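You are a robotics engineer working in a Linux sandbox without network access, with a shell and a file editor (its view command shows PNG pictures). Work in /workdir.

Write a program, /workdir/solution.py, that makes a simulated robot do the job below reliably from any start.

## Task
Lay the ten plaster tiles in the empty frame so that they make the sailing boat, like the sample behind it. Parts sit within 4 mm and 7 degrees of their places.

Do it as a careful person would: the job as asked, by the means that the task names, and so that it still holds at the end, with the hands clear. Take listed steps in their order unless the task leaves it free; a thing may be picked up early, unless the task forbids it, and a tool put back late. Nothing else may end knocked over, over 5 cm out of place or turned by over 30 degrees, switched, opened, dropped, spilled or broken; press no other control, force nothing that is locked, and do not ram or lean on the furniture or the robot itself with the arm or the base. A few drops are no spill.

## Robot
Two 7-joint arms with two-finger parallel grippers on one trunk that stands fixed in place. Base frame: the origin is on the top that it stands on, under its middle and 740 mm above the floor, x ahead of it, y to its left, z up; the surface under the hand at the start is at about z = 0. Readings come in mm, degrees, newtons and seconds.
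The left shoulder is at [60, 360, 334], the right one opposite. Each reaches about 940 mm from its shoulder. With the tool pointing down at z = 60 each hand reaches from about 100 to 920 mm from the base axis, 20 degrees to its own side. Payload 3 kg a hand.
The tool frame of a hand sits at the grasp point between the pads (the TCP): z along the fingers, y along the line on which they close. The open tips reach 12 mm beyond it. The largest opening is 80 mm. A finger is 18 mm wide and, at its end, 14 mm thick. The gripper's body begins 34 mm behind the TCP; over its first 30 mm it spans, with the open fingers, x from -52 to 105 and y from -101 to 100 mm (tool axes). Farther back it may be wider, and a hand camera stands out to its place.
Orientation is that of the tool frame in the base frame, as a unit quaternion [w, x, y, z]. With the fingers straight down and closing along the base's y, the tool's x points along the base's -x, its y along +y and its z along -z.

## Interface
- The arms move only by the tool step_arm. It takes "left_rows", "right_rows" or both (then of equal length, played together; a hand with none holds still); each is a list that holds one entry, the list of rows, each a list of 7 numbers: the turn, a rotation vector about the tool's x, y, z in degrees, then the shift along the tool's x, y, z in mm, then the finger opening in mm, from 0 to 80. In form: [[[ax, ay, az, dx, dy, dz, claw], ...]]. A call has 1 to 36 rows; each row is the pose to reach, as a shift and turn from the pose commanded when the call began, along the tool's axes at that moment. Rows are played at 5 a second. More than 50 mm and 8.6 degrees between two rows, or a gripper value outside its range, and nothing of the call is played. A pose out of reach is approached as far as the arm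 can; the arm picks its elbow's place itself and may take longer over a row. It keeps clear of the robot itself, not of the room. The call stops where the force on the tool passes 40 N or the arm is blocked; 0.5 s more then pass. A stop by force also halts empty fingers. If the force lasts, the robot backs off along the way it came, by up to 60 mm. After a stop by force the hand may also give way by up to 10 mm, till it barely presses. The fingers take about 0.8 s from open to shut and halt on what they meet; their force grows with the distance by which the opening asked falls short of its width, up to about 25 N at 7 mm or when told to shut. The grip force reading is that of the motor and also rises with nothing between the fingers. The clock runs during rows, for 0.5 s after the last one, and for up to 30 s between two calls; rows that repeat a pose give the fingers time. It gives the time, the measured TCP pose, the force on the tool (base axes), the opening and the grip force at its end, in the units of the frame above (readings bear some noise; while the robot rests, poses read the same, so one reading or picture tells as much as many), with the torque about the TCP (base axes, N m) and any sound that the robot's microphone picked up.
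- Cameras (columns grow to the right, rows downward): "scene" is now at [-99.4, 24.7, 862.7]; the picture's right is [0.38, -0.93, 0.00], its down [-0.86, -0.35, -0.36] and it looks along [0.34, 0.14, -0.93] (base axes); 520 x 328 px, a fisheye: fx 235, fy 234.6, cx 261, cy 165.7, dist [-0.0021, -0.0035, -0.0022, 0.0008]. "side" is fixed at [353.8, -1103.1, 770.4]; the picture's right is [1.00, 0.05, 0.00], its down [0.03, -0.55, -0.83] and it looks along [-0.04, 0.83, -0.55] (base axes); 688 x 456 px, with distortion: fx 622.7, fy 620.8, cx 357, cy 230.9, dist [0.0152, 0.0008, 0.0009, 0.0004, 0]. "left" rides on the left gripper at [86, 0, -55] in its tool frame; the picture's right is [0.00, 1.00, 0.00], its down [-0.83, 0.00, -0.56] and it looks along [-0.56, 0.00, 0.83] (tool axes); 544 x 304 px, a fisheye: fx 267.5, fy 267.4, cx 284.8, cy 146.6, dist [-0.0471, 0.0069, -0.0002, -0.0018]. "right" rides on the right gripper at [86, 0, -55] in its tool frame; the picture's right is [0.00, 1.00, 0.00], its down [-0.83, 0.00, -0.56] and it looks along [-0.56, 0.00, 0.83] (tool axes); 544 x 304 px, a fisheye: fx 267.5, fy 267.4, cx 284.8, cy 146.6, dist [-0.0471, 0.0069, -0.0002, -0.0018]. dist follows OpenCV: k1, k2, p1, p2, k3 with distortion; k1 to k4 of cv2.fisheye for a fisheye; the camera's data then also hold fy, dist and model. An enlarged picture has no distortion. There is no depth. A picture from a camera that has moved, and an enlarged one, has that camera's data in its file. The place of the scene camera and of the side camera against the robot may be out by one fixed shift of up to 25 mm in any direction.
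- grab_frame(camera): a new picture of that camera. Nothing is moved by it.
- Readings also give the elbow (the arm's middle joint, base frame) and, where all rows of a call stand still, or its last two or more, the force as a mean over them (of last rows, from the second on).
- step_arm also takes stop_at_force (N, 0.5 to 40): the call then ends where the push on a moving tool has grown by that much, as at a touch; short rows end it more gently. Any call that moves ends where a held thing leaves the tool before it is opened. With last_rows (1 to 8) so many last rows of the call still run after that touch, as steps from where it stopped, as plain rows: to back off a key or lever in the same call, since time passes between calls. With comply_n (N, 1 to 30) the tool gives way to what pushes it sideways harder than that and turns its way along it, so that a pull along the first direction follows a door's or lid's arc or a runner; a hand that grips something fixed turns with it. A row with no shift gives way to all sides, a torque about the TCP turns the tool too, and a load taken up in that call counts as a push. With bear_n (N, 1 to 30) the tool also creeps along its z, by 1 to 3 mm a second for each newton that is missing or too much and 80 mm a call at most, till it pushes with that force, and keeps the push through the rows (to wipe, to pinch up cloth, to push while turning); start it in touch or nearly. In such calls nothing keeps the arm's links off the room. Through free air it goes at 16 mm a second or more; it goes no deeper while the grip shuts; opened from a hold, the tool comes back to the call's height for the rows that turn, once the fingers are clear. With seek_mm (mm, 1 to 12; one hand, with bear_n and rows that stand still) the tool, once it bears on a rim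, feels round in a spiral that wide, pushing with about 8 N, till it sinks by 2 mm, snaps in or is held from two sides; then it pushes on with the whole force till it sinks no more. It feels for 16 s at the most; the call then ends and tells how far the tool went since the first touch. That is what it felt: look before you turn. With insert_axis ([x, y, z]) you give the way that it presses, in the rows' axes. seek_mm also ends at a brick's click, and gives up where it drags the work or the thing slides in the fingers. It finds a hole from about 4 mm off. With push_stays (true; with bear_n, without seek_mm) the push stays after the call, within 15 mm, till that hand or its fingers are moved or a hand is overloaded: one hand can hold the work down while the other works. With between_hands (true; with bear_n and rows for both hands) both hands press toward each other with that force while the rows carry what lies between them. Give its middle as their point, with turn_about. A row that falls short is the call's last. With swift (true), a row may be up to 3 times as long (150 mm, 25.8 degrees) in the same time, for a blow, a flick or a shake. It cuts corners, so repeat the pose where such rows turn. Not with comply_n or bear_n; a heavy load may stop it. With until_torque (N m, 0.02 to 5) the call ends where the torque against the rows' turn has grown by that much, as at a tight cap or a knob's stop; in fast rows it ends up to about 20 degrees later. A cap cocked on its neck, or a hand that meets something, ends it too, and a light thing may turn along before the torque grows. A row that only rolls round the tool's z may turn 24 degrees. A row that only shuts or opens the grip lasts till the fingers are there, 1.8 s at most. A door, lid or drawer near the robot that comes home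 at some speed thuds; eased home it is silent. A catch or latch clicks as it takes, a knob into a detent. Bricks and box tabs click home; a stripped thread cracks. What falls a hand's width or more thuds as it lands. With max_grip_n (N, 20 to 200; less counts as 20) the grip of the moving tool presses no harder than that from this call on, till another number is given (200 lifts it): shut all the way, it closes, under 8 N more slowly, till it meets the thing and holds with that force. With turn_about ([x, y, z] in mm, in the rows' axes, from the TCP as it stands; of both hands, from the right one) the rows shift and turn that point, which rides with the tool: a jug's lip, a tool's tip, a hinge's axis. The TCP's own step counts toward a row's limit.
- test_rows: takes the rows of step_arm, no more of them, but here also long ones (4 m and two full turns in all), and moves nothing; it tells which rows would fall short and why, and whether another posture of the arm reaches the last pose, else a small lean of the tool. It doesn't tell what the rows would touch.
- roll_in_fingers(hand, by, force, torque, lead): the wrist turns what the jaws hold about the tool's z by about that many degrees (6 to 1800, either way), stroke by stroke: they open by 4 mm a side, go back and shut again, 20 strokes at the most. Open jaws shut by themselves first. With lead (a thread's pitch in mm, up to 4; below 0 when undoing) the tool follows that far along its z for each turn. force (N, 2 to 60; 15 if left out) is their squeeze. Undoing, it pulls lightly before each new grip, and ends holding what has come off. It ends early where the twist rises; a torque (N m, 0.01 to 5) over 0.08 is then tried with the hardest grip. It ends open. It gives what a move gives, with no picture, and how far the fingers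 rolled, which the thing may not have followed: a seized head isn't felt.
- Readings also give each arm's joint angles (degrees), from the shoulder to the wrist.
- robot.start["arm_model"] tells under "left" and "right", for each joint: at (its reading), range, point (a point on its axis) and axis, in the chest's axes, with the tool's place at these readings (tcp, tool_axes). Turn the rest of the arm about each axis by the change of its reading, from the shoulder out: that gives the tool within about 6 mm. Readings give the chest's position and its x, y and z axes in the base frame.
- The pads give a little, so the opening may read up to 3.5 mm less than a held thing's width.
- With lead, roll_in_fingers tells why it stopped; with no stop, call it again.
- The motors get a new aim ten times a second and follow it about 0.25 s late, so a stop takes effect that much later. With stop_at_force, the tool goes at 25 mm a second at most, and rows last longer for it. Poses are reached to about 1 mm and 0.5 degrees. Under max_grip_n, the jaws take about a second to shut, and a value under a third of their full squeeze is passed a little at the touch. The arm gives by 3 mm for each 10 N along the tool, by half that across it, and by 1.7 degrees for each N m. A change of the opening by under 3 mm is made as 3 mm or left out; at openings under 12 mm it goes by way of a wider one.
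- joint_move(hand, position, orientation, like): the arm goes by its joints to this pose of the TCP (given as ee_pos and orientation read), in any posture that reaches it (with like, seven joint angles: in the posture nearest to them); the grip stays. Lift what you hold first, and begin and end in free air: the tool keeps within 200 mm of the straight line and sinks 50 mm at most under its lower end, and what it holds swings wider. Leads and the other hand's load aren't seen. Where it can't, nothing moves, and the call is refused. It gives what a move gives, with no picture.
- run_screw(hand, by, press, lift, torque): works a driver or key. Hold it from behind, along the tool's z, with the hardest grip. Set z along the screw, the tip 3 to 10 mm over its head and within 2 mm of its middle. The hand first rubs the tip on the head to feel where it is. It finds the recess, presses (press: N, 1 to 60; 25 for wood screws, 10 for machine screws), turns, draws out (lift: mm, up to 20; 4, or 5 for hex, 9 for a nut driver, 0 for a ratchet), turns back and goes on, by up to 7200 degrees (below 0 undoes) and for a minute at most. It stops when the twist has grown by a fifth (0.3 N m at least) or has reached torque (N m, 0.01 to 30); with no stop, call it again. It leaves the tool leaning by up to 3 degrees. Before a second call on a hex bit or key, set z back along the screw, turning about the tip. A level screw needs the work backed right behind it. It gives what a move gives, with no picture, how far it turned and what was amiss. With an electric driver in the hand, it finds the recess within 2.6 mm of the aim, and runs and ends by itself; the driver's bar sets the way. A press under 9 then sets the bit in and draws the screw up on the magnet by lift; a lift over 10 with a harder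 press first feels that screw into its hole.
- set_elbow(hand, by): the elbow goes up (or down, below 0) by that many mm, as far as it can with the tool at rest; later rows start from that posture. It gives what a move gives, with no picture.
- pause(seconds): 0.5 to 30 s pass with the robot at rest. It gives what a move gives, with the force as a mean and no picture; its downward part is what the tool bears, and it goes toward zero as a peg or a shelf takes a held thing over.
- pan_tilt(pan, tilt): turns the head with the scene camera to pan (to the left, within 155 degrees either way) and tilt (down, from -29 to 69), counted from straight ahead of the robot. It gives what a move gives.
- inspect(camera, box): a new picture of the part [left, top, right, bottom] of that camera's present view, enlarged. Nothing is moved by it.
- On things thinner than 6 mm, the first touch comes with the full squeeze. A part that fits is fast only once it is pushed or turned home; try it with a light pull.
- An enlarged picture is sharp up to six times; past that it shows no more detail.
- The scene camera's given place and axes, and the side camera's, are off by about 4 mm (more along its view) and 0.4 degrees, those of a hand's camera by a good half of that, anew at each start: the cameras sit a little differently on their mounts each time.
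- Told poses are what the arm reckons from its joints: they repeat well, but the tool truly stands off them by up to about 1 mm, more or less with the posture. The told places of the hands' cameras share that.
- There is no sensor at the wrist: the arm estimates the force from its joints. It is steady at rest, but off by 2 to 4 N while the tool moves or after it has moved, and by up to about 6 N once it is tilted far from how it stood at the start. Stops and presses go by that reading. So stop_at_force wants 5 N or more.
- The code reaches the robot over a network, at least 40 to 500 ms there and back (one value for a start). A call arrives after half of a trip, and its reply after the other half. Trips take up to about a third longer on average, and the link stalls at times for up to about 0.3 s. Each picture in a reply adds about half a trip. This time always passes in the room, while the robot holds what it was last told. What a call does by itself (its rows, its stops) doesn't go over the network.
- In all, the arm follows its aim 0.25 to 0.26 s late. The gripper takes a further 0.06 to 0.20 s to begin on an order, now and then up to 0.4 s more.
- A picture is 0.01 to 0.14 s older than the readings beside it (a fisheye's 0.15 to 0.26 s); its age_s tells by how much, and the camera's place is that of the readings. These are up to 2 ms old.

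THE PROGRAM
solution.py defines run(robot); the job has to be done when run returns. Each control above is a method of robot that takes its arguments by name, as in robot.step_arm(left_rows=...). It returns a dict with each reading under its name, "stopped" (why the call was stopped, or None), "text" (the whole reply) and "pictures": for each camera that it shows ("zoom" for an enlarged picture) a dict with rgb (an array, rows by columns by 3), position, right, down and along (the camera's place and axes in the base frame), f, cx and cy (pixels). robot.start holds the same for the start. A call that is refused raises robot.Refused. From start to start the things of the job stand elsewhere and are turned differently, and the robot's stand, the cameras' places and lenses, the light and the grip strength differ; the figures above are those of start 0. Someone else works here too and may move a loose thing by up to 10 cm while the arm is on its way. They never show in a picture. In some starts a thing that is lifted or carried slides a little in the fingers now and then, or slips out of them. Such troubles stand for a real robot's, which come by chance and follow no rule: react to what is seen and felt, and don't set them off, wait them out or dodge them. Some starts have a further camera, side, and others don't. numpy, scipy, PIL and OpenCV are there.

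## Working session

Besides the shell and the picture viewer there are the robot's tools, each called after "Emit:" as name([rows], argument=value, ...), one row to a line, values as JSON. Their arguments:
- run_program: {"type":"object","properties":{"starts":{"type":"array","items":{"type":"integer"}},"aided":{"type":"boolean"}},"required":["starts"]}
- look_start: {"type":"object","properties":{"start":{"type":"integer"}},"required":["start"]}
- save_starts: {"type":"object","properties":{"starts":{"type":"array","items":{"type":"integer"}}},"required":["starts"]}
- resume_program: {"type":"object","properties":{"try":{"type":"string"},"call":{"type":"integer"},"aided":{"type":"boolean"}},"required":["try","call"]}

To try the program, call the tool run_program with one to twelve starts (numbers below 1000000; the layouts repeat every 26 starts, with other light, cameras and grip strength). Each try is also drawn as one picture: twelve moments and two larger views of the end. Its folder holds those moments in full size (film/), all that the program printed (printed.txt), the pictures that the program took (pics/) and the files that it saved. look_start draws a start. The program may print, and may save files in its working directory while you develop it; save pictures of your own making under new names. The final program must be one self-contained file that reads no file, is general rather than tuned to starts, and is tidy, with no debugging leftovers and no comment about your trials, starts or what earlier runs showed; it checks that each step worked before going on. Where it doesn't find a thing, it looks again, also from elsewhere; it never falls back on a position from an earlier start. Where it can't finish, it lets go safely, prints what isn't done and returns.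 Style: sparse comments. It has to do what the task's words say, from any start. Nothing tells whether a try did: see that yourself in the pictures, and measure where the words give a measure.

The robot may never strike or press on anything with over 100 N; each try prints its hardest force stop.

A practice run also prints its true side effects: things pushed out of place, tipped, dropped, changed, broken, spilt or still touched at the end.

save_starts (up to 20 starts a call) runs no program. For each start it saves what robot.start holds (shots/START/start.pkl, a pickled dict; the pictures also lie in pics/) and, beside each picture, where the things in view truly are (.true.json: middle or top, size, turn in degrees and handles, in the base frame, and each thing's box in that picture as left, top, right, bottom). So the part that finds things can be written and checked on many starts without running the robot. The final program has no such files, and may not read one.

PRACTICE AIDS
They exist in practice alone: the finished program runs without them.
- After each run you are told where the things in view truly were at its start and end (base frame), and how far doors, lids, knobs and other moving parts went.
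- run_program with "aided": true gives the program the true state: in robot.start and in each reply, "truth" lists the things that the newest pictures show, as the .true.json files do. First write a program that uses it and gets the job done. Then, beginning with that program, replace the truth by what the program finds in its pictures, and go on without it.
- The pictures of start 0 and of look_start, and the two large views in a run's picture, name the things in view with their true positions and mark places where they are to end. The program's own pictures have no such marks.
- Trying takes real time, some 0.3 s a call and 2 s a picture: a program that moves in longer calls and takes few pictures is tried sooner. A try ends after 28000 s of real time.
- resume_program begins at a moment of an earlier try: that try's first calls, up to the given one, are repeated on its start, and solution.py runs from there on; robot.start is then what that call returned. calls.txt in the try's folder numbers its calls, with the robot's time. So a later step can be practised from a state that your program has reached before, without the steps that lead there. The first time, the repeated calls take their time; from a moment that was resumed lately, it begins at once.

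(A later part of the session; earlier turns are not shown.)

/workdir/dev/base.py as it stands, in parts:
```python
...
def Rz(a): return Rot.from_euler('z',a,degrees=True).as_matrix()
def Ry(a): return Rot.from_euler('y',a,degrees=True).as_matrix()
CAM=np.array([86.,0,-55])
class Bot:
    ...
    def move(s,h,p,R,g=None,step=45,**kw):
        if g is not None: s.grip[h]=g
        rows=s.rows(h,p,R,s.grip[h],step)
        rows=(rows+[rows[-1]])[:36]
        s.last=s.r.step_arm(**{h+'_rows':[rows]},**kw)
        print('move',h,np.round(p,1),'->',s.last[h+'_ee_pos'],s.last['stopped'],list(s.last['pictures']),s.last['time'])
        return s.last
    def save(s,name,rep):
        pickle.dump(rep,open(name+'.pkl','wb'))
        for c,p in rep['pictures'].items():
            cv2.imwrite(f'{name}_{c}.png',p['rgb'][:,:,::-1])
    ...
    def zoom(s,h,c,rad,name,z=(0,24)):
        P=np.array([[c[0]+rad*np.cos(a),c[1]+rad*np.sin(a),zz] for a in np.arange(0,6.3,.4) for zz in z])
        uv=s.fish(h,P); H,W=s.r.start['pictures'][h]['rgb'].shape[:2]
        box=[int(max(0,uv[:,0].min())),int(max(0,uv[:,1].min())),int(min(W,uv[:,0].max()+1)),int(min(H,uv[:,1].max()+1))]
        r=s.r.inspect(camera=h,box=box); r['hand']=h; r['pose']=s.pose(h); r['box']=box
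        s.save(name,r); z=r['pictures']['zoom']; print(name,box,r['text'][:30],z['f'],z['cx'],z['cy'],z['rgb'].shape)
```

View /workdir/v.png

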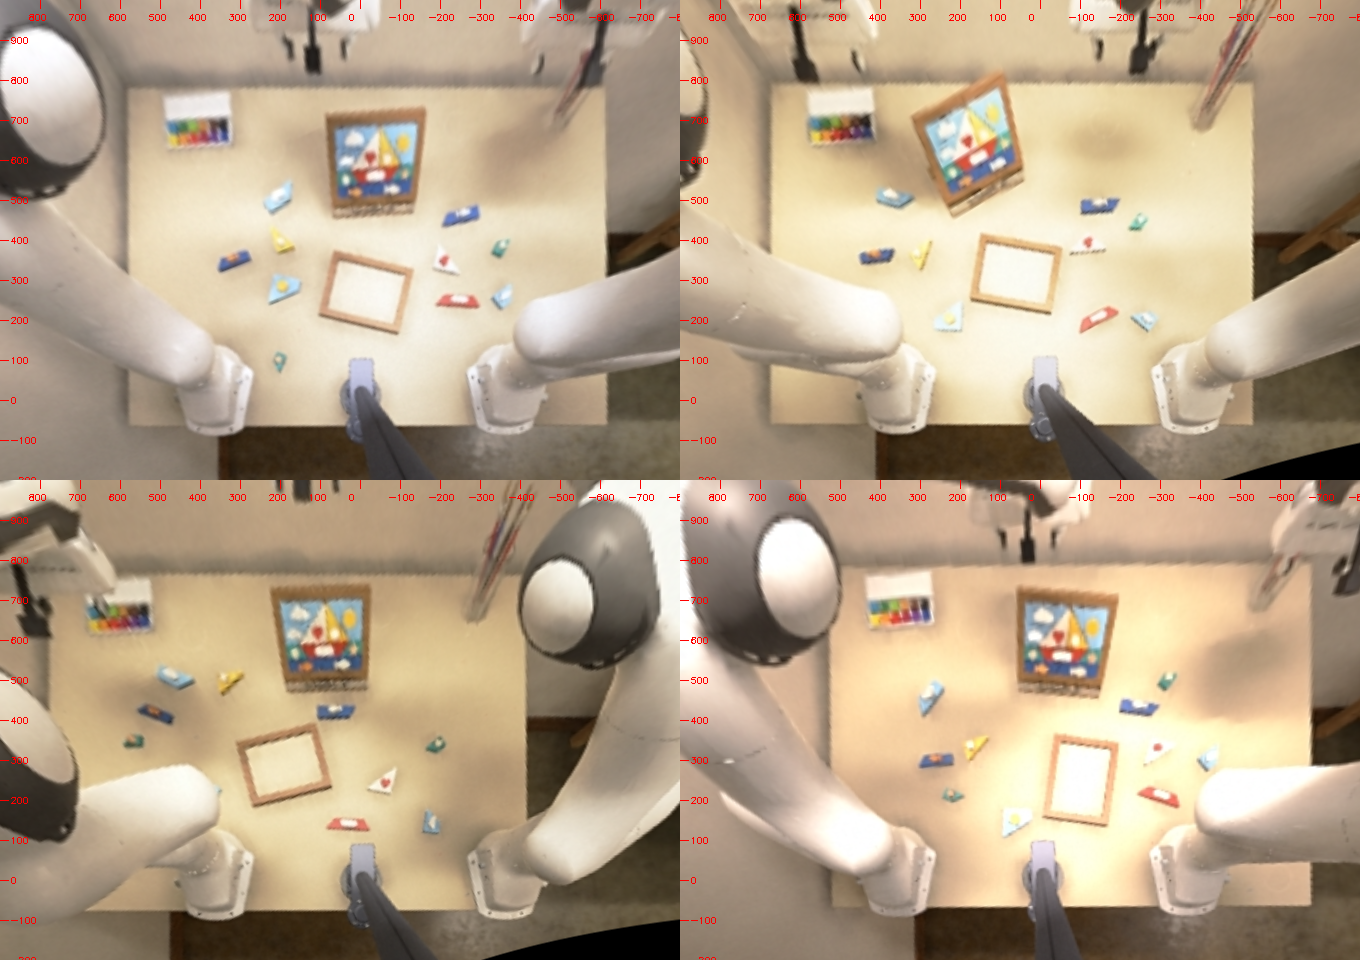

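View /workdir/v2.png

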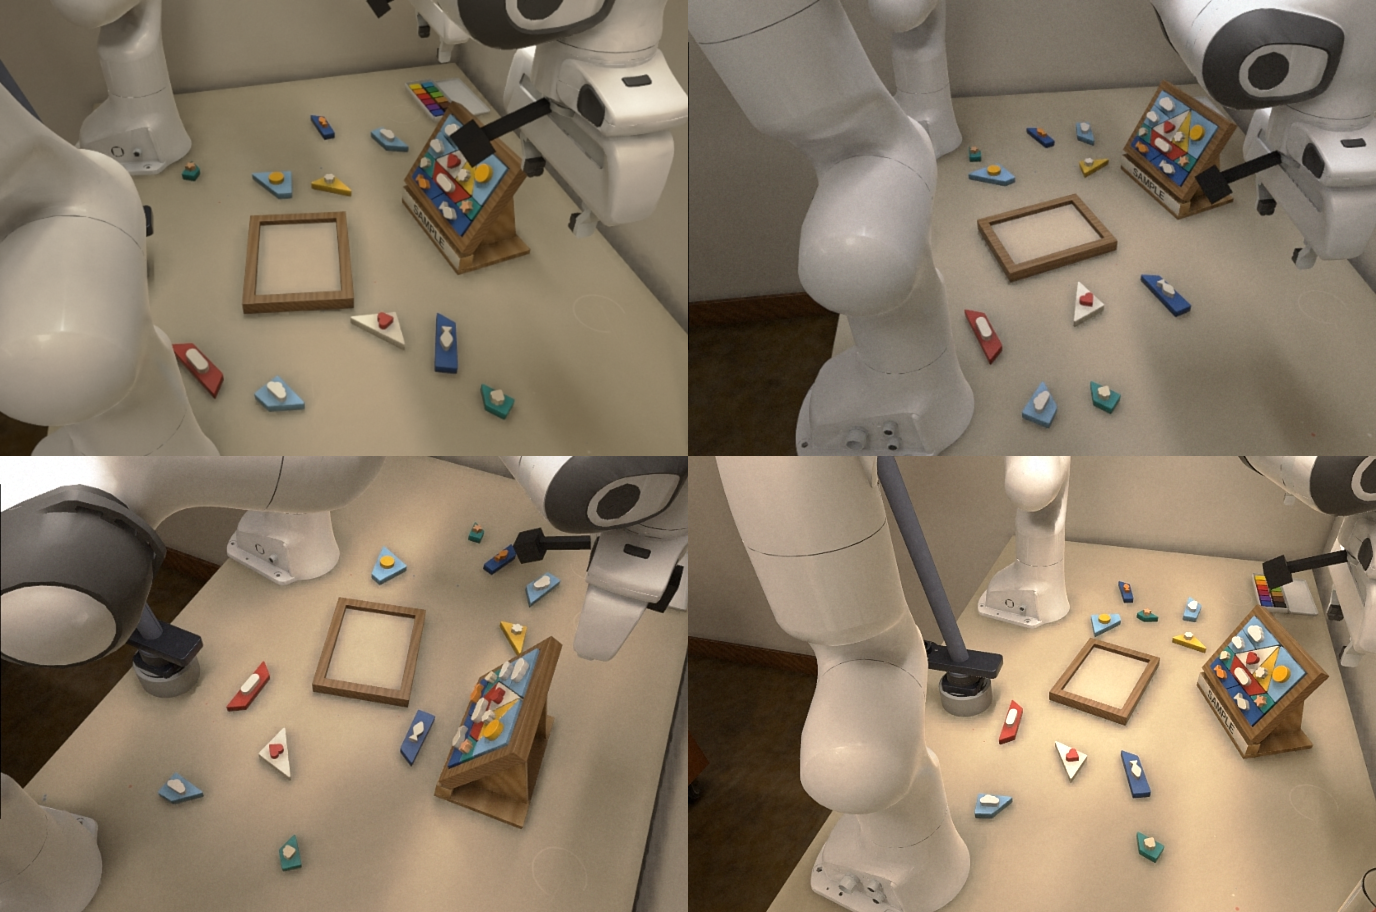

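```bash
cd /workdir; cat > dev/kin.py <<'E'
import numpy as np
def rot(axis,deg):
    a=np.radians(np.asarray(deg,float)); c,s=np.cos(a),np.sin(a)
    R=np.zeros(a.shape+(3,3)); i,j=(axis+1)%3,(axis+2)%3
    R[...,axis,axis]=1; R[...,i,i]=R[...,j,j]=c; R[...,j,i]=s; R[...,i,j]=-s
    return R
LO=np.array([-164,-99,-164,6,-164,-33,-209.]); HI=np.array([164,99,164,174,164,179,119.])
SH=np.array([60,-360,334.])
LINK=np.array([[0,0,0],[0,0,0],[82.5,0,316],[-82.5,0,384],[0,0,0],[-88,0,0],[0,0,207.]])
MIR={'right':np.array([1,1,1.]),'left':np.array([1,-1,1.])}
def chain(q):
    q=np.asarray(q,float); R=np.eye(3); p=np.broadcast_to(SH,q.shape[:-1]+(3,)); out=[]
    for i in range(7):
        R=R@rot(1 if i%2 else 2,q[...,i]); out.append((p,R)); p=p+R@LINK[i]
    out.append((p,R)); return out
def fk(h,q):
    p,R=chain(q)[-1]; m=MIR[h]; return p*m,R*np.outer(m,m)
def wrap(a): return (np.asarray(a)+180)%360-180
def ik(h,p,R,j7=np.arange(-205,116,2.),margin=4):
    m=MIR[h]; p=np.asarray(p)*m; R=R*np.outer(m,m)
    R6=R@rot(2,-j7); V=p-207*R[:,2]+88*R6[:,:,0]-SH
    l1,l2=np.hypot(82.5,316),np.hypot(82.5,384)
    c=((V*V).sum(1)-l1*l1-l2*l2)/(2*l1*l2)
    with np.errstate(invalid='ignore'):
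        j4=np.degrees(np.arccos(c)+np.arctan2(82.5,316)+np.arctan2(82.5,384))
        V4=rot(1,-j4)@LINK[2]+LINK[3]; V6=np.einsum('nij,ni->nj',R6,V)
        s5=np.degrees(np.arcsin(-V6[:,1]/V4[:,0]))
    out=[]
    for j5 in (s5,wrap(180-s5)):
        j6=wrap(np.degrees(np.arctan2(V4[:,0]*np.cos(np.radians(j5)),V4[:,2])-np.arctan2(V6[:,0],V6[:,2])))
        R3=R6@rot(1,-j6)@rot(2,-j5)@rot(1,-j4)
        j1=np.degrees(np.arctan2(R3[:,1,2],R3[:,0,2])); j2=np.degrees(np.arccos(np.clip(R3[:,2,2],-1,1))); j3=np.degrees(np.arctan2(R3[:,2,1],-R3[:,2,0]))
        out+=[np.c_[j1,j2,j3,j4,j5,j6,j7],np.c_[wrap(j1+180),-j2,wrap(j3+180),j4,j5,j6,j7]]
    q=np.vstack(out)
    return q[((q>LO+margin)&(q<HI-margin)).all(1)]
E
cat > t2.py <<'E'
import sys,pickle; sys.path.insert(0,'dev')
from kin import *
np.set_printoptions(precision=1,suppress=True,linewidth=150)
for s in (0,9,19):
    st=pickle.load(open(f'shots/{s}/start.pkl','rb'))
    for h in('left','right'):
        p,R=fk(h,st[h+'_joint angles']); print(p-st[h+'_ee_pos'],R.ravel())
DOWN=np.diag([-1.,1,-1])
for P in ([250,-362,25],[175,-267,25],[250,-362,100]):
    q=ik('right',P,DOWN,np.arange(-205,116,8.)); print(P)
    for x in q:
        c=chain(x)
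        if abs(x[2])<100: print(x,c[3][0],c[4][0],np.abs(fk('right',x)[0]-P).max())
E
python3 t2.py
```

```text
[-0.   0.2 -0.1] [-1. -0. -0. -0.  1.  0.  0.  0. -1.]
[-0.3 -0.2 -0.3] [-1.  0.  0. -0.  1.  0. -0.  0. -1.]
[-0.3  0.  -0.5] [-1.  0. -0.  0.  1.  0.  0.  0. -1.]
[-0.5  0.4 -0.3] [-1.  0. -0.  0.  1. -0.  0. -0. -1.]
[ 0.  -0.1 -0.2] [-1.  0.  0.  0.  1. -0. -0. -0. -1.]
[-0.4  0.2 -0.3] [-1. -0. -0. -0.  1. -0.  0. -0. -1.]
[250, -362, 25]
[   5.8   16.9    3.2  160.8  157.9   -2.5 -149. ] [ 229.5 -338.1  612.3] [ 325.4 -316.7  232. ] 5.684341886080802e-14
[   8.2   16.6    3.3  161.6  152.3   -2.  -141. ] [ 227.  -331.3  613.2] [ 318.4 -306.6  232. ] 5.684341886080802e-14
[  11.2   16.3    2.6  162.6  146.7   -1.3 -133. ] [ 223.7 -323.8  614.3] [ 310.  -297.6  232. ] 8.526512829121202e-14
[  15.1   15.8    1.   163.8  141.1   -0.5 -125. ] [ 219.5 -315.3  615.5] [ 300.5 -289.9  232. ] 1.1368683772161603e-13
[  20.5   15.4   -2.   165.1  135.6    0.8 -117. ] [ 214.1 -305.4  616.7] [ 290.  -283.6  232. ] 1.1368683772161603e-13
[  28.1   15.1   -7.1  166.6  130.2    2.4 -109. ] [ 207.  -293.2  617.9] [ 278.6 -278.8  232. ] 1.1368683772161603e-13
[  38.7   15.   -15.2  168.2  124.9    4.7 -101. ] [ 197.5 -277.7  618.6] [ 266.8 -275.6  232. ] 1.1368683772161603e-13
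[ 53.1  15.8 -26.8 169.9 120.    8.2 -93. ] [ 183.9 -256.7  618. ] [ 254.6 -274.1  232. ] 2.8421709430404007e-13
[ -41.1   15.    16.2  168.4 -124.4    5.    99. ] [ 194.5 -447.   618.6] [ 263.8 -448.9  232. ] 1.7053025658242404e-13
[ -30.2   15.     7.8  166.8 -129.6    2.6  107. ] [ 204.7 -431.2  618. ] [ 275.7 -446.2  232. ] 5.684341886080802e-14
[175, -267, 25]
[  12.9   14.3    7.9  169.2 -150.4    3.9 -189. ] [ 210.8 -313.9  620. ] [ 261.9 -280.8  232. ] 1.4210854715202004e-13
[  18.8   14.5    5.1  168.3 -155.3    3.  -181. ] [ 207.8 -302.1  619.4] [ 263.  -268.5  232. ] 3.126388037344441e-13
[  59.2   14.5   -5.1  168.3  155.2    3.  -101. ] [ 147.5 -227.5  619.4] [ 191.8 -180.6  232. ] 8.526512829121202e-14
[ 65.1  14.3  -7.9 169.2 150.4   3.9 -93. ] [ 136.5 -222.1  620. ] [ 179.6 -179.1  232. ] 1.4210854715202004e-13
[250, -362, 100]
[ -86.     7.2   94.5  163.8  156.5  -18.1 -149. ] [ 144.4 -387.1  648.3] [ 325.4 -316.7  307. ] 1.7053025658242404e-13
[ -86.6    9.2   97.2  164.7  150.4  -18.7 -141. ] [ 144.1 -395.4  647.6] [ 318.4 -306.6  307. ] 1.1368683772161603e-13
[ -86.8   11.5   99.4  165.8  144.2  -19.6 -133. ] [ 144.  -404.9  646.4] [ 310.  -297.6  307. ] 1.7053025658242404e-13
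[  94.    -7.2  -85.5  163.8  156.5  -18.1 -149. ] [ 144.4 -387.1  648.3] [ 325.4 -316.7  307. ] 8.526512829121202e-14
[  93.4   -9.2  -82.8  164.7  150.4  -18.7 -141. ] [ 144.1 -395.4  647.6] [ 318.4 -306.6  307. ] 1.1368683772161603e-13
[  93.2  -11.5  -80.6  165.8  144.2  -19.6 -133. ] [ 144.  -404.9  646.4] [ 310.  -297.6  307. ] 2.2737367544323206e-13
[  93.3  -14.   -78.9  167.1  137.8  -20.7 -125. ] [ 144.3 -416.4  644.4] [ 300.5 -289.9  307. ] 8.526512829121202e-14
[  93.7  -17.1  -77.8  168.5  131.2  -22.4 -117. ] [ 145.3 -430.7  641.2] [ 290.  -283.6  307. ] 1.4210854715202004e-13
```

```bash
cd /workdir; cat dev/base.py dev/kin.py > solution.py; cat >> solution.py <<'E'
np.set_printoptions(precision=1,suppress=True,linewidth=150)
def jm(b,h,q):
    p,R=fk(h,q); x,y,z,w=Rot.from_matrix(R).as_quat(); t0=b.last['time']
    try:
        r=b.r.joint_move(hand=h,position=[float(v) for v in p],orientation=[float(v) for v in (w,x,y,z)],like=[float(v) for v in q])
    except b.r.Refused as e:
        print('REFUSED',q,e); return
    b.last=r
    print('jm',q,'->',np.array(r[h+'_joint angles'])-q,'err',np.array(r[h+'_ee_pos'])-p,r['stopped'],round(r['time']-t0,1),r['text'].split('\n')[0] if 'time' not in r['text'][:5] else '')
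def best(b,h,p,R,w=0.0):
    q=ik(h,p,R); c=chain(q); E=c[3][0]; q0=np.array(b.last[h+'_joint angles'])
    cost=-E[:,2]+0.1*np.abs(q[:,2])+w*np.abs(q-q0).sum(1)+np.maximum(0,q[:,3]-165)*2
    return q[cost.argmin()]
def run(robot):
    b=Bot(robot); h='right'
    def mv(p,R=DOWN,**k):
        b.move(h,p,R,**k); print('    ',b.last[h+'_joint angles'],b.last[h+'_elbow'],b.last[h+'_contact_force'])
    jm(b,h,best(b,h,[450,-300,150],DOWN))
    mv([450,-300,60]); mv([450,-300,150])
    q=ik(h,[450,-300,150],DOWN); q=q[np.abs(q[:,2])<90]; q=q[np.abs(q[:,4]-35).argmin()]
    jm(b,h,q); mv([450,-300,60]); mv([450,-300,150]);mv([400,-200,150]);mv([450,-300,150])
    jm(b,h,best(b,h,[250,-362,120],DOWN))
    rows=b.rows(h,[250,-362,45],DOWN,80); print(robot.test_rows(right_rows=[rows])['text'])
    mv([250,-362,80]); mv([250,-362,45]); mv([250,-362,120])
    b.save('s1',robot.inspect(camera='side',box=[150,150,450,420]))
    R=Rz(120)@DOWN
    jm(b,h,best(b,h,[200,-260,100],R))
    rows=b.rows(h,[200,-260,45],R,80); print(robot.test_rows(right_rows=[rows])['text'])
    mv([200,-260,45],R); mv([200,-260,100],R)
    b.save('s2',robot.grab_frame(camera='side'))
    mv([257,-16,100],R); mv([257,-16,50],R); mv([257,-16,100],R)
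    jm(b,h,best(b,h,[257,-16,100],DOWN))
    b.save('s3',robot.grab_frame(camera='side'))
    b.save('s4',robot.inspect(camera='side',box=[240,90,420,240]))
    jm(b,h,best(b,h,[257,-16,100],Rz(180)@DOWN))
    jm(b,h,best(b,h,[257,-16,100],Rz(-60)@DOWN))
    mv([257,-16,100],Rz(-60)@DOWN,g=20)
    b.save('s5',robot.inspect(camera='side',box=[240,90,420,240]))
    b.save('s6',robot.grab_frame(camera='right'))
E
```

```text
(no output)
```

Emit:
run_program(starts=[0])

```text
start 0: the program ran to its end; ended at 38 s after 30 calls; force stops 0; side effects: none; picture: runs/006_start0/film.png
truly, at the start (base frame, mm): plaque frame middle [257.0, -16.0, 12.0], turned -104.0 degrees; sea tile middle [339.0, 313.0, 12.0], turned 108.0 degrees; sea tile middle [449.0, -249.0, 12.0], turned -77.0 degrees; wave tile middle [374.0, -351.0, 12.0], turned -26.0 degrees; wave tile middle [88.0, 202.0, 12.0], turned -25.0 degrees; hull tile middle [239.0, -244.0, 12.0], turned 85.0 degrees; sail tile middle [341.0, -221.0, 12.0], turned 167.0 degrees; sail tile middle [396.0, 190.0, 12.0], turned -76.0 degrees; sky tile middle [250.0, -362.0, 12.0], turned -50.0 degrees; sky tile middle [496.0, 193.0, 12.0], turned -51.0 degrees; sky tile middle [261.0, 186.0, 12.0], turned -12.0 degrees; art brush middle [703.0, -475.0, 125.0], turned 5.0 degrees; art brush middle [710.0, -485.0, 126.0], turned 8.0 degrees; art brush middle [695.0, -508.0, 126.0], turned -72.0 degrees; art brush middle [705.0, -502.0, 126.0], turned -41.0 degrees; sample plaque middle [521.0, -29.0, 93.0], turned -86.0 degrees
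truly, at the end (base frame, mm): plaque frame middle [257.0, -16.0, 12.0], turned -104.0 degrees; sea tile middle [339.0, 313.0, 12.0], turned 108.0 degrees; sea tile middle [449.0, -249.0, 12.0], turned -77.0 degrees; wave tile middle [374.0, -351.0, 12.0], turned -26.0 degrees; wave tile middle [88.0, 202.0, 12.0], turned -25.0 degrees; hull tile middle [239.0, -244.0, 12.0], turned 85.0 degrees; sail tile middle [341.0, -221.0, 12.0], turned 167.0 degrees; sail tile middle [396.0, 190.0, 12.0], turned -76.0 degrees; sky tile middle [250.0, -362.0, 12.0], turned -50.0 degrees; sky tile middle [496.0, 193.0, 12.0], turned -51.0 degrees; sky tile middle [261.0, 186.0, 12.0], turned -12.0 degrees; sample plaque middle [521.0, -29.0, 93.0], turned -86.0 degrees; paint box middle [690.0, 400.0, 8.0], turned -86.0 degrees
  -9.   -58.6  163.7  159.4  -22.3 -153. ] it found no way there; nothing moved
right hand would fall short: row 5, 6 (row 5: joint 4 at its end (1 is at the shoulder); short by 26.0 mm and 0.0 degrees; no clear posture reaches the last pose from here; it does with the tool turned by [0.0, 15.0, 0.0] degrees about the base axes)
move right [ 250 -362   80] -> [317.9, -341.9, 104.0] None [] 15.0
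     [-53.3, -56.4, 87.2, 173.7, 82.9, 57.0, -45.6] [-30.0, -101.0, 512.0] [-0.4, 0.5, -0.2]
move right [ 250 -362   45] -> [318.0, -342.0, 104.0] None [] 15.8
     [-53.4, -56.4, 87.2, 173.6, 82.8, 57.1, -45.6] [-29.1, -100.9, 513.1] [-0.4, 0.5, -0.2]
move right [ 250 -362  120] -> [317.9, -342.0, 104.0] None [] 16.6
     [-53.4, -56.4, 87.2, 173.6, 82.8, 57.1, -45.6] [-28.8, -101.0, 511.9] [-0.4, 0.5, -0.2]
REFUSED [ -39.3   -6.4   66.   166.7 -159.6  -17.    67. ] it found no way there; nothing moved
right hand would fall short: row 1, 2, 3, 4, 5, 6, 7, 8, 9, 10, 11, 12, 13, 14, 15, 16 (row 1: the arm would meet the robot's body; short by 10.0 mm and 8.0 degrees; no clear posture reaches the last pose from here; it does with the tool turned by [-15.0, 26.0, 0.0] degrees about the base axes)
move right [ 200 -260   45] -> [317.9, -342.0, 104.0] None [] 17.8
     [-53.4, -56.4, 87.2, 173.6, 82.8, 57.1, -45.6] [-28.8, -101.0, 511.9] [-0.4, 0.4, -0.2]
move right [ 200 -260  100] -> [317.9, -342.0, 104.0] None [] 18.5
     [-53.4, -56.4, 87.2, 173.6, 82.8, 57.1, -45.6] [-28.8, -101.0, 511.9] [-0.4, 0.5, -0.2]
move right [257 -16 100] -> [316.9, -339.5, 103.9] None [] 19.4
     [-52.7, -57.7, 87.5, 173.8, 83.5, 58.4, -46.2] [-35.1, -98.9, 506.0] [0.1, -1.2, -0.4]
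move right [257 -16  50] -> [317.0, -339.6, 104.0] None [] 20.2
     [-52.7, -57.7, 87.5, 173.7, 83.5, 58.4, -46.2] [-35.1, -98.9, 506.0] [0.1, -1.3, -0.5]
move right [257 -16 100] -> [317.0, -339.6, 104.0] None [] 21.0
     [-52.7, -57.7, 87.5, 173.8, 83.5, 58.4, -46.2] [-35.1, -98.9, 506.0] [0.1, -1.2, -0.4]
jm [ 55.    4.2   5.  156.8  -1.1  19.   61. ] -> [-2.9  0.   2.7  0.1 -0.3 -0.2  0.1] err [0.3 0.1 0.3] None 3.8 
jm [  55.     4.2    5.   156.8   -1.1   19.  -119. ] -> [-1.4  0.1  1.2 -0.1 -0.9  0.1  0.7] err [ 0.2  0.1 -0.5] None 5.2 
jm [100.3   5.4 -37.9 156.6  10.1  19.3 113. ] -> [-8.2 -0.5  7.6  0.1 -2.1  0.1  1.1] err [-0.2 -0.3 -0.1] None 6.2 
move right [257 -16 100] -> [257.2, -15.4, 99.8] None [] 37.7
     [92.3, 5.0, -30.4, 156.8, 7.3, 18.8, 115.2] [98.0, -260.0, 643.0] [-1.6, -0.2, 1.6]
```

```bash
cd /workdir; head -18 runs/006_start0/printed.txt | cut -c1-200; cd runs/006_start0; python3 -c "
import cv2,numpy as np
a=[cv2.imread(f) for f in ('s4_zoom.png','s5_zoom.png','s6_right.png','s2_side.png')]
o=np.zeros((920,1380,3),np.uint8)
for im,(y,x) in zip(a,[(0,0),(0,690),(460,0),(460,690)]): o[y:y+im.shape[0],x:x+im.shape[1]]=im
cv2.imwrite('/workdir/v.png',o)"
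```

```text
jm [ 10.5  -5.4  -1.8 157.2  -0.4  28.2   9. ] -> [-6.2 -0.1  6.4  0.   1.2 -0.1 -0.8] err [ 0.2 -0.1  0.4] None 1.4 
move right [ 450 -300   60] -> [449.1, -300.3, 59.3] None [] 2.8
     [10.2, 12.1, -1.2, 156.2, 1.3, 11.7, 7.8] [204.9, -336.0, 626.0] [0.2, 0.4, 1.1]
move right [ 450 -300  150] -> [450.1, -299.4, 150.6] None [] 4.2
     [10.5, -5.5, -1.7, 157.2, -0.4, 28.3, 9.1] [110.9, -353.0, 655.8] [0.4, 0.2, -0.5]
jm [-63.9 -19.9  78.8 155.2  36.2  34.3 -17. ] -> [-1.2 -1.6  1.5 -0.2  2.5  0.9 -1.5] err [ 0.   0.3 -0.6] None 3.1 
move right [ 450 -300   60] -> [450.5, -299.9, 61.0] None [] 8.6
     [-107.3, -23.7, 127.3, 151.6, 55.8, 22.6, -31.5] [174.1, -214.0, 603.1] [-2.1, 0.5, 2.6]
move right [ 450 -300  150] -> [449.5, -300.3, 149.6] None [] 10.0
     [-64.2, -19.8, 79.0, 155.1, 36.0, 34.7, -16.9] [93.1, -242.1, 636.9] [0.6, 0.2, -0.8]
move right [ 400 -200  150] -> [400.0, -199.8, 150.4] None [] 11.5
     [-44.5, -27.3, 77.9, 157.4, 46.4, 38.4, -7.3] [23.9, -211.8, 623.0] [-0.9, -0.2, 0.3]
move right [ 450 -300  150] -> [450.7, -299.9, 150.0] None [] 12.9
     [-64.0, -19.8, 78.8, 155.2, 36.5, 34.2, -17.2] [92.1, -242.0, 636.9] [-1.3, 0.5, 1.4]
REFUSED [  66.1   -9.   -58.6  163.7  159.4  -22.3 -153. ] it found no way there; nothing moved
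right hand would fall short: row 5, 6 (row 5: joint 4 at its end (1 is at the shoulder); short by 26.0 mm and 0.0 degrees; no clear posture reaches the last pose from here; it does with the tool turne
move right [ 250 -362   80] -> [317.9, -341.9, 104.0] None [] 15.0
     [-53.3, -56.4, 87.2, 173.7, 82.9, 57.0, -45.6] [-30.0, -101.0, 512.0] [-0.4, 0.5, -0.2]
```

View /workdir/v.png

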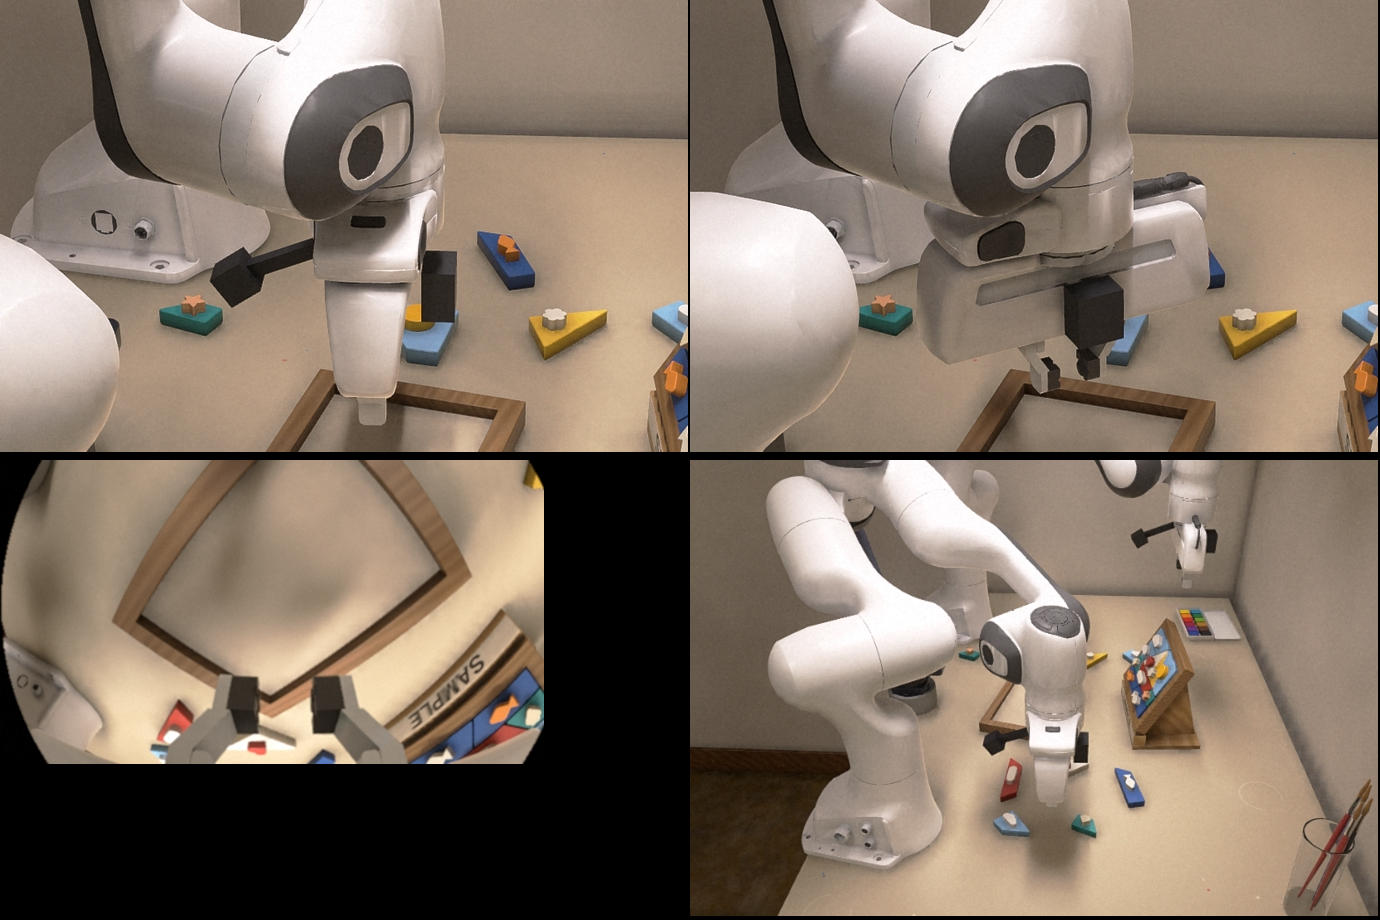

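```bash
cd /workdir; cat > dev/col.py <<'E'
BALLS=np.array([
 [0,0,-80,0,56],[0,0,-30,0,60],[0,0,-20,-70,58],[0,0,0,-120,58],[0,0,0,-170,60],
 [1,0,30,0,58],[1,0,80,0,56],[1,0,20,70,56],[1,0,0,120,56],[1,0,0,170,56],
 [2,0,0,216,58],[2,30,20,270,55],[2,82,60,316,53],[2,82,20,316,54],
 [3,0,-20,0,54],[3,0,-60,0,53],[3,-50,-20,35,54],[3,-82,0,95,56],
 [4,0,0,-230,55],[4,0,45,-180,45],[4,0,75,-130,35],[4,0,88,-75,35],[4,0,82,0,48],[4,0,30,0,48],
 [5,0,-5,0,48],[5,-44,0,0,48],[5,-88,0,-35,46],[5,-88,0,15,46],
 [7,0,0,-137,46],[7,0,-58,-122,30],[7,0,55,-110,26]]+
 [[7,0,y,z,r] for y in (-80,-48,-16,16,48,80) for z,r in ((-88,31),(-56,25))]+
 [[7,86,0,-55,22],[7,52,0,-75,14],[7,-38,0,-60,24]],float)
BL=BALLS[:,0].astype(int); BR=BALLS[:,4]
def balls(h,q):
    c=chain(q); out=np.empty(np.shape(q)[:-1]+(len(BALLS),3))
    for i in set(BL):
        p,R=c[i]; k=BL==i
        out[...,k,:]=p[...,None,:]+BALLS[k,1:4]@np.swapaxes(R,-1,-2)
    return out*MIR[h]
def seg_dist(P,a,b):
    a=np.array(a,float); d=np.array(b,float)-a
    t=np.clip((P-a)@d/(d@d),0,1)
    return np.linalg.norm(P-a-t[...,None]*d,axis=-1)
def box_dist(P,lo,hi):
    d=np.maximum(np.array(lo)-P,P-np.array(hi))
    return np.linalg.norm(np.maximum(d,0),axis=-1)+np.minimum(d.max(-1),0)
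def clear(h,q,other,sample,wall):
    B=balls(h,q); mov=BL>=2; P=B[...,mov,:]; r=BR[mov]
    d=np.minimum(seg_dist(P,[0,0,0],[-160,0,800])-25,box_dist(P,[-60,-50,0],[75,50,120]))
    for y in (-360,360): d=np.minimum(d,np.minimum(box_dist(P,[-95,y-95,0],[135,y+95,60]),seg_dist(P,[40,y,60],[60,y,140])-75))
    d=np.minimum(d,np.minimum(wall-P[...,1],770-P[...,0]))
    L=(P-np.r_[sample[:2],0])@rot(2,sample[2])
    d=np.minimum(d,box_dist(L,[-101,-66,0],[101,66,185]))
    d=(d-r).min(-1)
    O=balls('left' if h=='right' else 'right',other)
    d=np.minimum(d,(np.linalg.norm(B[...,:,None,:]-O,axis=-1)-BR[:,None]-BR).min((-1,-2)))
    a,b=BL<=1,BL>=5
    return np.minimum(d,(np.linalg.norm(B[...,a,None,:]-B[...,None,b,:],axis=-1)-BR[a,None]-BR[b]).min((-1,-2)))
E
cat dev/base.py dev/kin.py dev/col.py > solution.py; cat >> solution.py <<'E'
np.set_printoptions(precision=1,suppress=True,linewidth=150)
def jm(b,h,q):
    p,R=fk(h,q); x,y,z,w=Rot.from_matrix(R).as_quat(); t0=b.last['time']
    try:
        b.last=b.r.joint_move(hand=h,position=[float(v) for v in p],orientation=[float(v) for v in (w,x,y,z)],like=[float(v) for v in q])
    except b.r.Refused as e:
        print('REFUSED',q,e); return False
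    if b.last['stopped']: raise SystemExit(b.last['stopped'])
    b.last=b.r.pause(seconds=0.5)
    return True
def run(robot):
    b=Bot(robot); T=robot.start['truth']
    S=[t for t in T if 'sample' in t['name']][0]; sample=np.array([*S['centre'][:2],S['yaw']])
    F=[t for t in T if 'frame' in t['name']][0]
    wall=F['centre'][1]+540
    oth=lambda h:np.array(b.last[('left' if h=='right' else 'right')+'_joint angles'])
    home={h:np.array([-5.,-15,0,135,0,60,0]) for h in ('left','right')}
    def goto(h,p,R):
        q=ik(h,p,R); q=q[(np.abs(q[:,2])<70)&(np.abs(q[:,4])<60)&(q[:,3]<166)&(np.abs(q[:,0])<110)]
        if not len(q): return False
        q=q[np.argsort(np.abs(q[:,4])+0.3*np.abs(q[:,2]))][0]
        q0=np.array(b.last[h+'_joint angles'])
        path=q0+np.linspace(0,1,25)[:,None]*(q-q0)
        if clear(h,path[2:],oth(h),sample,wall).min()<20 or fk(h,path)[0][:,2].min()<70: return False
        return jm(b,h,q)
    def view(h,c,dist,yaw,pitch):
        R=Rz(yaw)@Ry(pitch)@DOWN
        return goto(h,np.array(c)-R@np.array([-0.56,0,0.83])*dist-R@CAM,R)
    for h in home: jm(b,h,home[h])
    for h in ('left','right'):
        sg=1 if h=='left' else -1
        for t in T:
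            if 'tile' not in t['name']: continue
            c=t['centre']
            if (c[1]>F['centre'][1])!=(h=='left'): continue
            nm=t['name'].split()[0]+str(int(t['size'][0])); rad=max(t['size'][:2])/2+12
            for i,opts in enumerate([[(d,y*sg,34) for y in (0,-30,30,-60,60,-90) for d in (200,260)],[(d,y*sg,p) for y in (0,20,-20) for d,p in((190,0),(250,0),(250,15))],[(d,y*sg,p) for y in (-110,-90,-130,-70) for d,p in((190,0),(250,0),(250,15))],[(d,y*sg,p) for y in (-200,-180,-220,-160) for d,p in((190,0),(250,0),(250,15))]]):
                for o in opts:
                    if view(h,[c[0],c[1],12],*o):
                        b.zoom(h,c,rad,f'{nm}_{i}'); break
                else: print('no view',nm,i)
            jm(b,h,home[h])
        c=F['centre']
        for i,(y,p) in enumerate([(0,34),(0,10),(-60,0),(-120,0),(-90,34),(-180,10)]):
            if view(h,c,300,y*sg,p): b.zoom(h,c,125,f'frame_{h}{i}')
        jm(b,h,home[h])
        c=np.array(S['centre'],float)
        for i,(y,p,d) in enumerate([(0,-10,300),(-30,-5,300),(30,-5,300),(0,15,300),(-75*sg,-5,330)]):
            if view(h,c,d,sample[2]+90+y,p): b.zoom(h,c,105,f'sample_{h}{i}',z=(30,170))
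        jm(b,h,home[h])
    b.save('scene',robot.inspect(camera='scene',box=[200,100,340,300]))
    b.save('side',robot.grab_frame(camera='side'))
E
```

```text
(no output)
```

Emit:
run_program(starts=[13], aided=true)

```text
start 13: the program ran to its end; ended at 250 s after 163 calls; force stops 0; side effects: none; picture: runs/007_start13/film.png
truly, at the start (base frame, mm): plaque frame middle [276.0, 108.0, 12.0], turned -80.0 degrees; sea tile middle [325.0, 443.0, 12.0], turned 86.0 degrees; sea tile middle [503.0, -58.0, 12.0], turned -81.0 degrees; wave tile middle [489.0, -169.0, 12.0], turned 93.0 degrees; wave tile middle [255.0, 449.0, 12.0], turned -91.0 degrees; hull tile middle [222.0, -171.0, 12.0], turned 78.0 degrees; sail tile middle [330.0, -143.0, 12.0], turned 24.0 degrees; sail tile middle [448.0, 338.0, 12.0], turned 151.0 degrees; sky tile middle [241.0, -315.0, 12.0], turned 8.0 degrees; sky tile middle [413.0, 483.0, 12.0], turned 52.0 degrees; sky tile middle [227.0, 311.0, 12.0], turned -54.0 degrees; sample plaque middle [572.0, 158.0, 93.0], turned -118.0 degrees; art brush middle [703.0, -375.0, 125.0], turned 5.0 degrees; art brush middle [710.0, -385.0, 126.0], turned 8.0 degrees; art brush middle [705.0, -402.0, 126.0], turned -41.0 degrees; art brush middle [695.0, -408.0, 126.0], turned -72.0 degrees
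truly, at the end (base frame, mm): plaque frame middle [276.0, 108.0, 12.0], turned -80.0 degrees; sea tile middle [325.0, 443.0, 12.0], turned 86.0 degrees; sea tile middle [503.0, -58.0, 12.0], turned -81.0 degrees; wave tile middle [489.0, -169.0, 12.0], turned 93.0 degrees; wave tile middle [255.0, 449.0, 12.0], turned -91.0 degrees; hull tile middle [222.0, -171.0, 12.0], turned 78.0 degrees; sail tile middle [330.0, -143.0, 12.0], turned 24.0 degrees; sail tile middle [448.0, 338.0, 12.0], turned 151.0 degrees; sky tile middle [241.0, -315.0, 12.0], turned 8.0 degrees; sky tile middle [413.0, 483.0, 12.0], turned 52.0 degrees; sky tile middle [227.0, 311.0, 12.0], turned -54.0 degrees; art brush middle [695.0, -408.0, 126.0], turned -72.0 degrees; art brush middle [705.0, -402.0, 126.0], turned -41.0 degrees; art brush middle [703.0, -375.0, 125.0], turned 5.0 degrees; art brush middle [710.0, -385.0, 126.0], turned 8.0 degrees; tall glass middle [688.0, -389.0, 75.0], turned -90.0 degrees
72.7 283.4 (544, 544, 3)
sample_left1 [174, 39, 397, 253] 2.12 times; it has an f, cx an 566.7 269.8 273.6 (544, 544, 3)
sample_left2 [172, 38, 397, 253] 2.09 times; it has an f, cx an 560.1 272.7 274.8 (544, 544, 3)
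sample_left3 [168, 50, 401, 263] 1.99 times; it has an f, cx an 531.1 272.7 245.5 (544, 544, 3)
sample_left4 [185, 49, 386, 245] 2.42 times; it has an f, cx an 646.1 269.7 270.5 (544, 544, 3)
sea95_0 [204, 65, 366, 227] 3.12 times; it has an f, cx an 834.3 271.2 274.2 (544, 544, 3)
no view sea95 1
sea95_2 [200, 60, 372, 215] 2.91 times; it has an f, cx an 778.2 267.7 302.7 (544, 544, 3)
sea95_3 [220, 80, 351, 207] 3.96 times; it has an f, cx an 1059.1 268.6 285.4 (544, 544, 3)
wave45_0 [236, 98, 334, 196] 5.40 times; it has an f, cx an 1445.6 270.7 269.6 (544, 544, 3)
wave45_1 [234, 94, 335, 193] 5.23 times; it has an f, cx an 1400.0 273.6 289.0 (544, 544, 3)
wave45_2 [234, 95, 336, 194] 5.18 times; it has an f, cx an 1385.5 270.8 283.5 (544, 544, 3)
wave45_3 [234, 93, 336, 192] 5.18 times; it has an f, cx an 1385.5 270.8 294.1 (544, 544, 3)
hull108_0 [194, 55, 374, 236] 2.74 times; it has an f, cx an 732.3 274.4 275.4 (544, 544, 3)
no view hull108 1
no view hull108 2
no view hull108 3
sail60_0 [221, 82, 348, 210] 4.06 times; it has an f, cx an 1087.2 273.2 274.6 (544, 544, 3)
sail60_1 [234, 96, 335, 196] 5.24 times; it has an f, cx an 1401.8 273.2 275.1 (544, 544, 3)
sail60_2 [219, 79, 352, 202] 3.89 times; it has an f, cx an 1041.4 268.9 297.6 (544, 544, 3)
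sail60_3 [219, 79, 353, 203] 3.86 times; it has an f, cx an 1033.4 266.8 295.6 (544, 544, 3)
sky56_0 [229, 89, 342, 202] 4.65 times; it has an f, cx an 1243.2 268.3 277.2 (544, 544, 3)
no view sky56 1
no view sky56 2
no view sky56 3
frame_right0 [176, 36, 393, 254] 2.17 times; it has an f, cx an 580.6 272.7 276.4 (544, 544, 3)
frame_right1 [177, 32, 395, 236] 2.15 times; it has an f, cx an 575.9 268.3 307.0 (544, 544, 3)
frame_right2 [174, 34, 396, 225] 2.11 times; it has an f, cx an 565.5 271.2 317.7 (544, 544, 3)
frame_right3 [174, 32, 395, 226] 2.12 times; it has an f, cx an 566.7 272.7 319.4 (544, 544, 3)
frame_right4 [176, 38, 394, 255] 2.17 times; it has an f, cx an 580.9 271.2 272.1 (544, 544, 3)
frame_right5 [177, 31, 395, 235] 2.15 times; it has an f, cx an 575.0 268.5 309.8 (544, 544, 3)
sample_right2 [172, 39, 397, 253] 2.10 times; it has an f, cx an 560.8 272.7 273.4 (544, 544, 3)
sample_right4 [184, 48, 385, 245] 2.41 times; it has an f, cx an 645.7 272.8 272.1 (544, 544, 3)
```

```bash
cd /workdir; cd runs/007_start13; grep -E "REFUSED|no view" printed.txt | tr '\n' ';'; ls *.pkl | tr '\n' ' '; cat > /workdir/mont.py <<'E'
import sys,cv2,numpy as np
def mont(files,cols,size,out='/workdir/v.png'):
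    ims=[]
    for f in files:
        im=cv2.imread(f) if isinstance(f,str) else f
        s=size/max(im.shape[:2]); im=cv2.resize(im,None,fx=s,fy=s,interpolation=cv2.INTER_AREA)
        o=np.zeros((size,size,3),np.uint8); o[:im.shape[0],:im.shape[1]]=im[:size,:size]
        if isinstance(f,str): cv2.putText(o,f.split('/')[-1][:-4],(3,12),0,.4,(0,255,0),1)
        ims.append(o)
    while len(ims)%cols: ims.append(np.zeros_like(ims[0]))
    cv2.imwrite(out,np.vstack([np.hstack(ims[i:i+cols]) for i in range(0,len(ims),cols)]))
if __name__=='__main__': mont(sys.argv[3:],int(sys.argv[1]),int(sys.argv[2]))
E
python3 /workdir/mont.py 4 380 *_0_zoom.png sample_left0_zoom.png frame_left0_zoom.png
```

```text
no view sea85 1;no view wave44 1;no view wave44 2;no view wave44 3;no view sky73 1;no view sky73 2;no view sky73 3;no view sea95 1;no view hull108 1;no view hull108 2;no view hull108 3;no view sky56 1;no view sky56 2;no view sky56 3;frame_left0.pkl frame_left1.pkl frame_left4.pkl frame_left5.pkl frame_right0.pkl frame_right1.pkl frame_right2.pkl frame_right3.pkl frame_right4.pkl frame_right5.pkl hull108_0.pkl sail47_0.pkl sail47_1.pkl sail47_2.pkl sail47_3.pkl sail60_0.pkl sail60_1.pkl sail60_2.pkl sail60_3.pkl sample_left0.pkl sample_left1.pkl sample_left2.pkl sample_left3.pkl sample_left4.pkl sample_right2.pkl sample_right4.pkl scene.pkl sea85_0.pkl sea85_2.pkl sea85_3.pkl sea95_0.pkl sea95_2.pkl sea95_3.pkl side.pkl sky56_0.pkl sky73_0.pkl sky88_0.pkl sky88_1.pkl sky88_2.pkl sky88_3.pkl wave44_0.pkl wave45_0.pkl wave45_1.pkl wave45_2.pkl wave45_3.pkl 
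```

View /workdir/v.png

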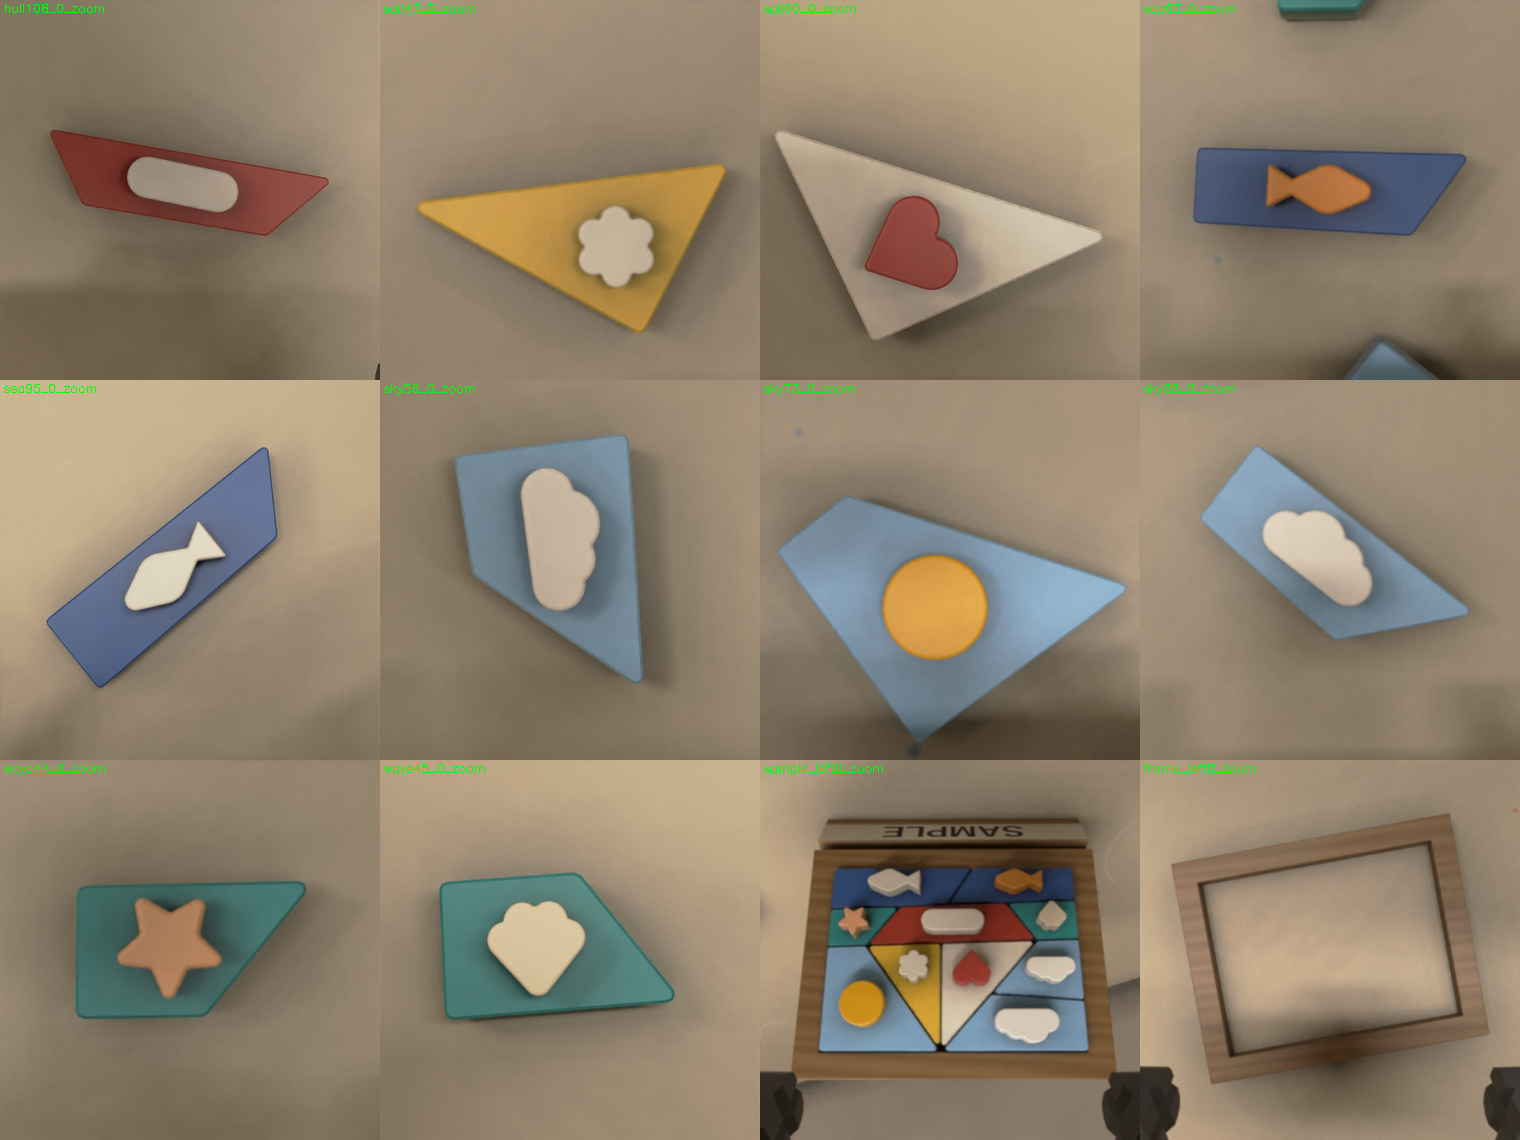

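```bash
cd /workdir/runs/007_start13; python3 /workdir/mont.py 3 500 sail60_2_zoom.png wave45_1_zoom.png sea85_2_zoom.png frame_right2_zoom.png sample_left4_zoom.png sample_left1_zoom.png
```

```text
(no output)
```

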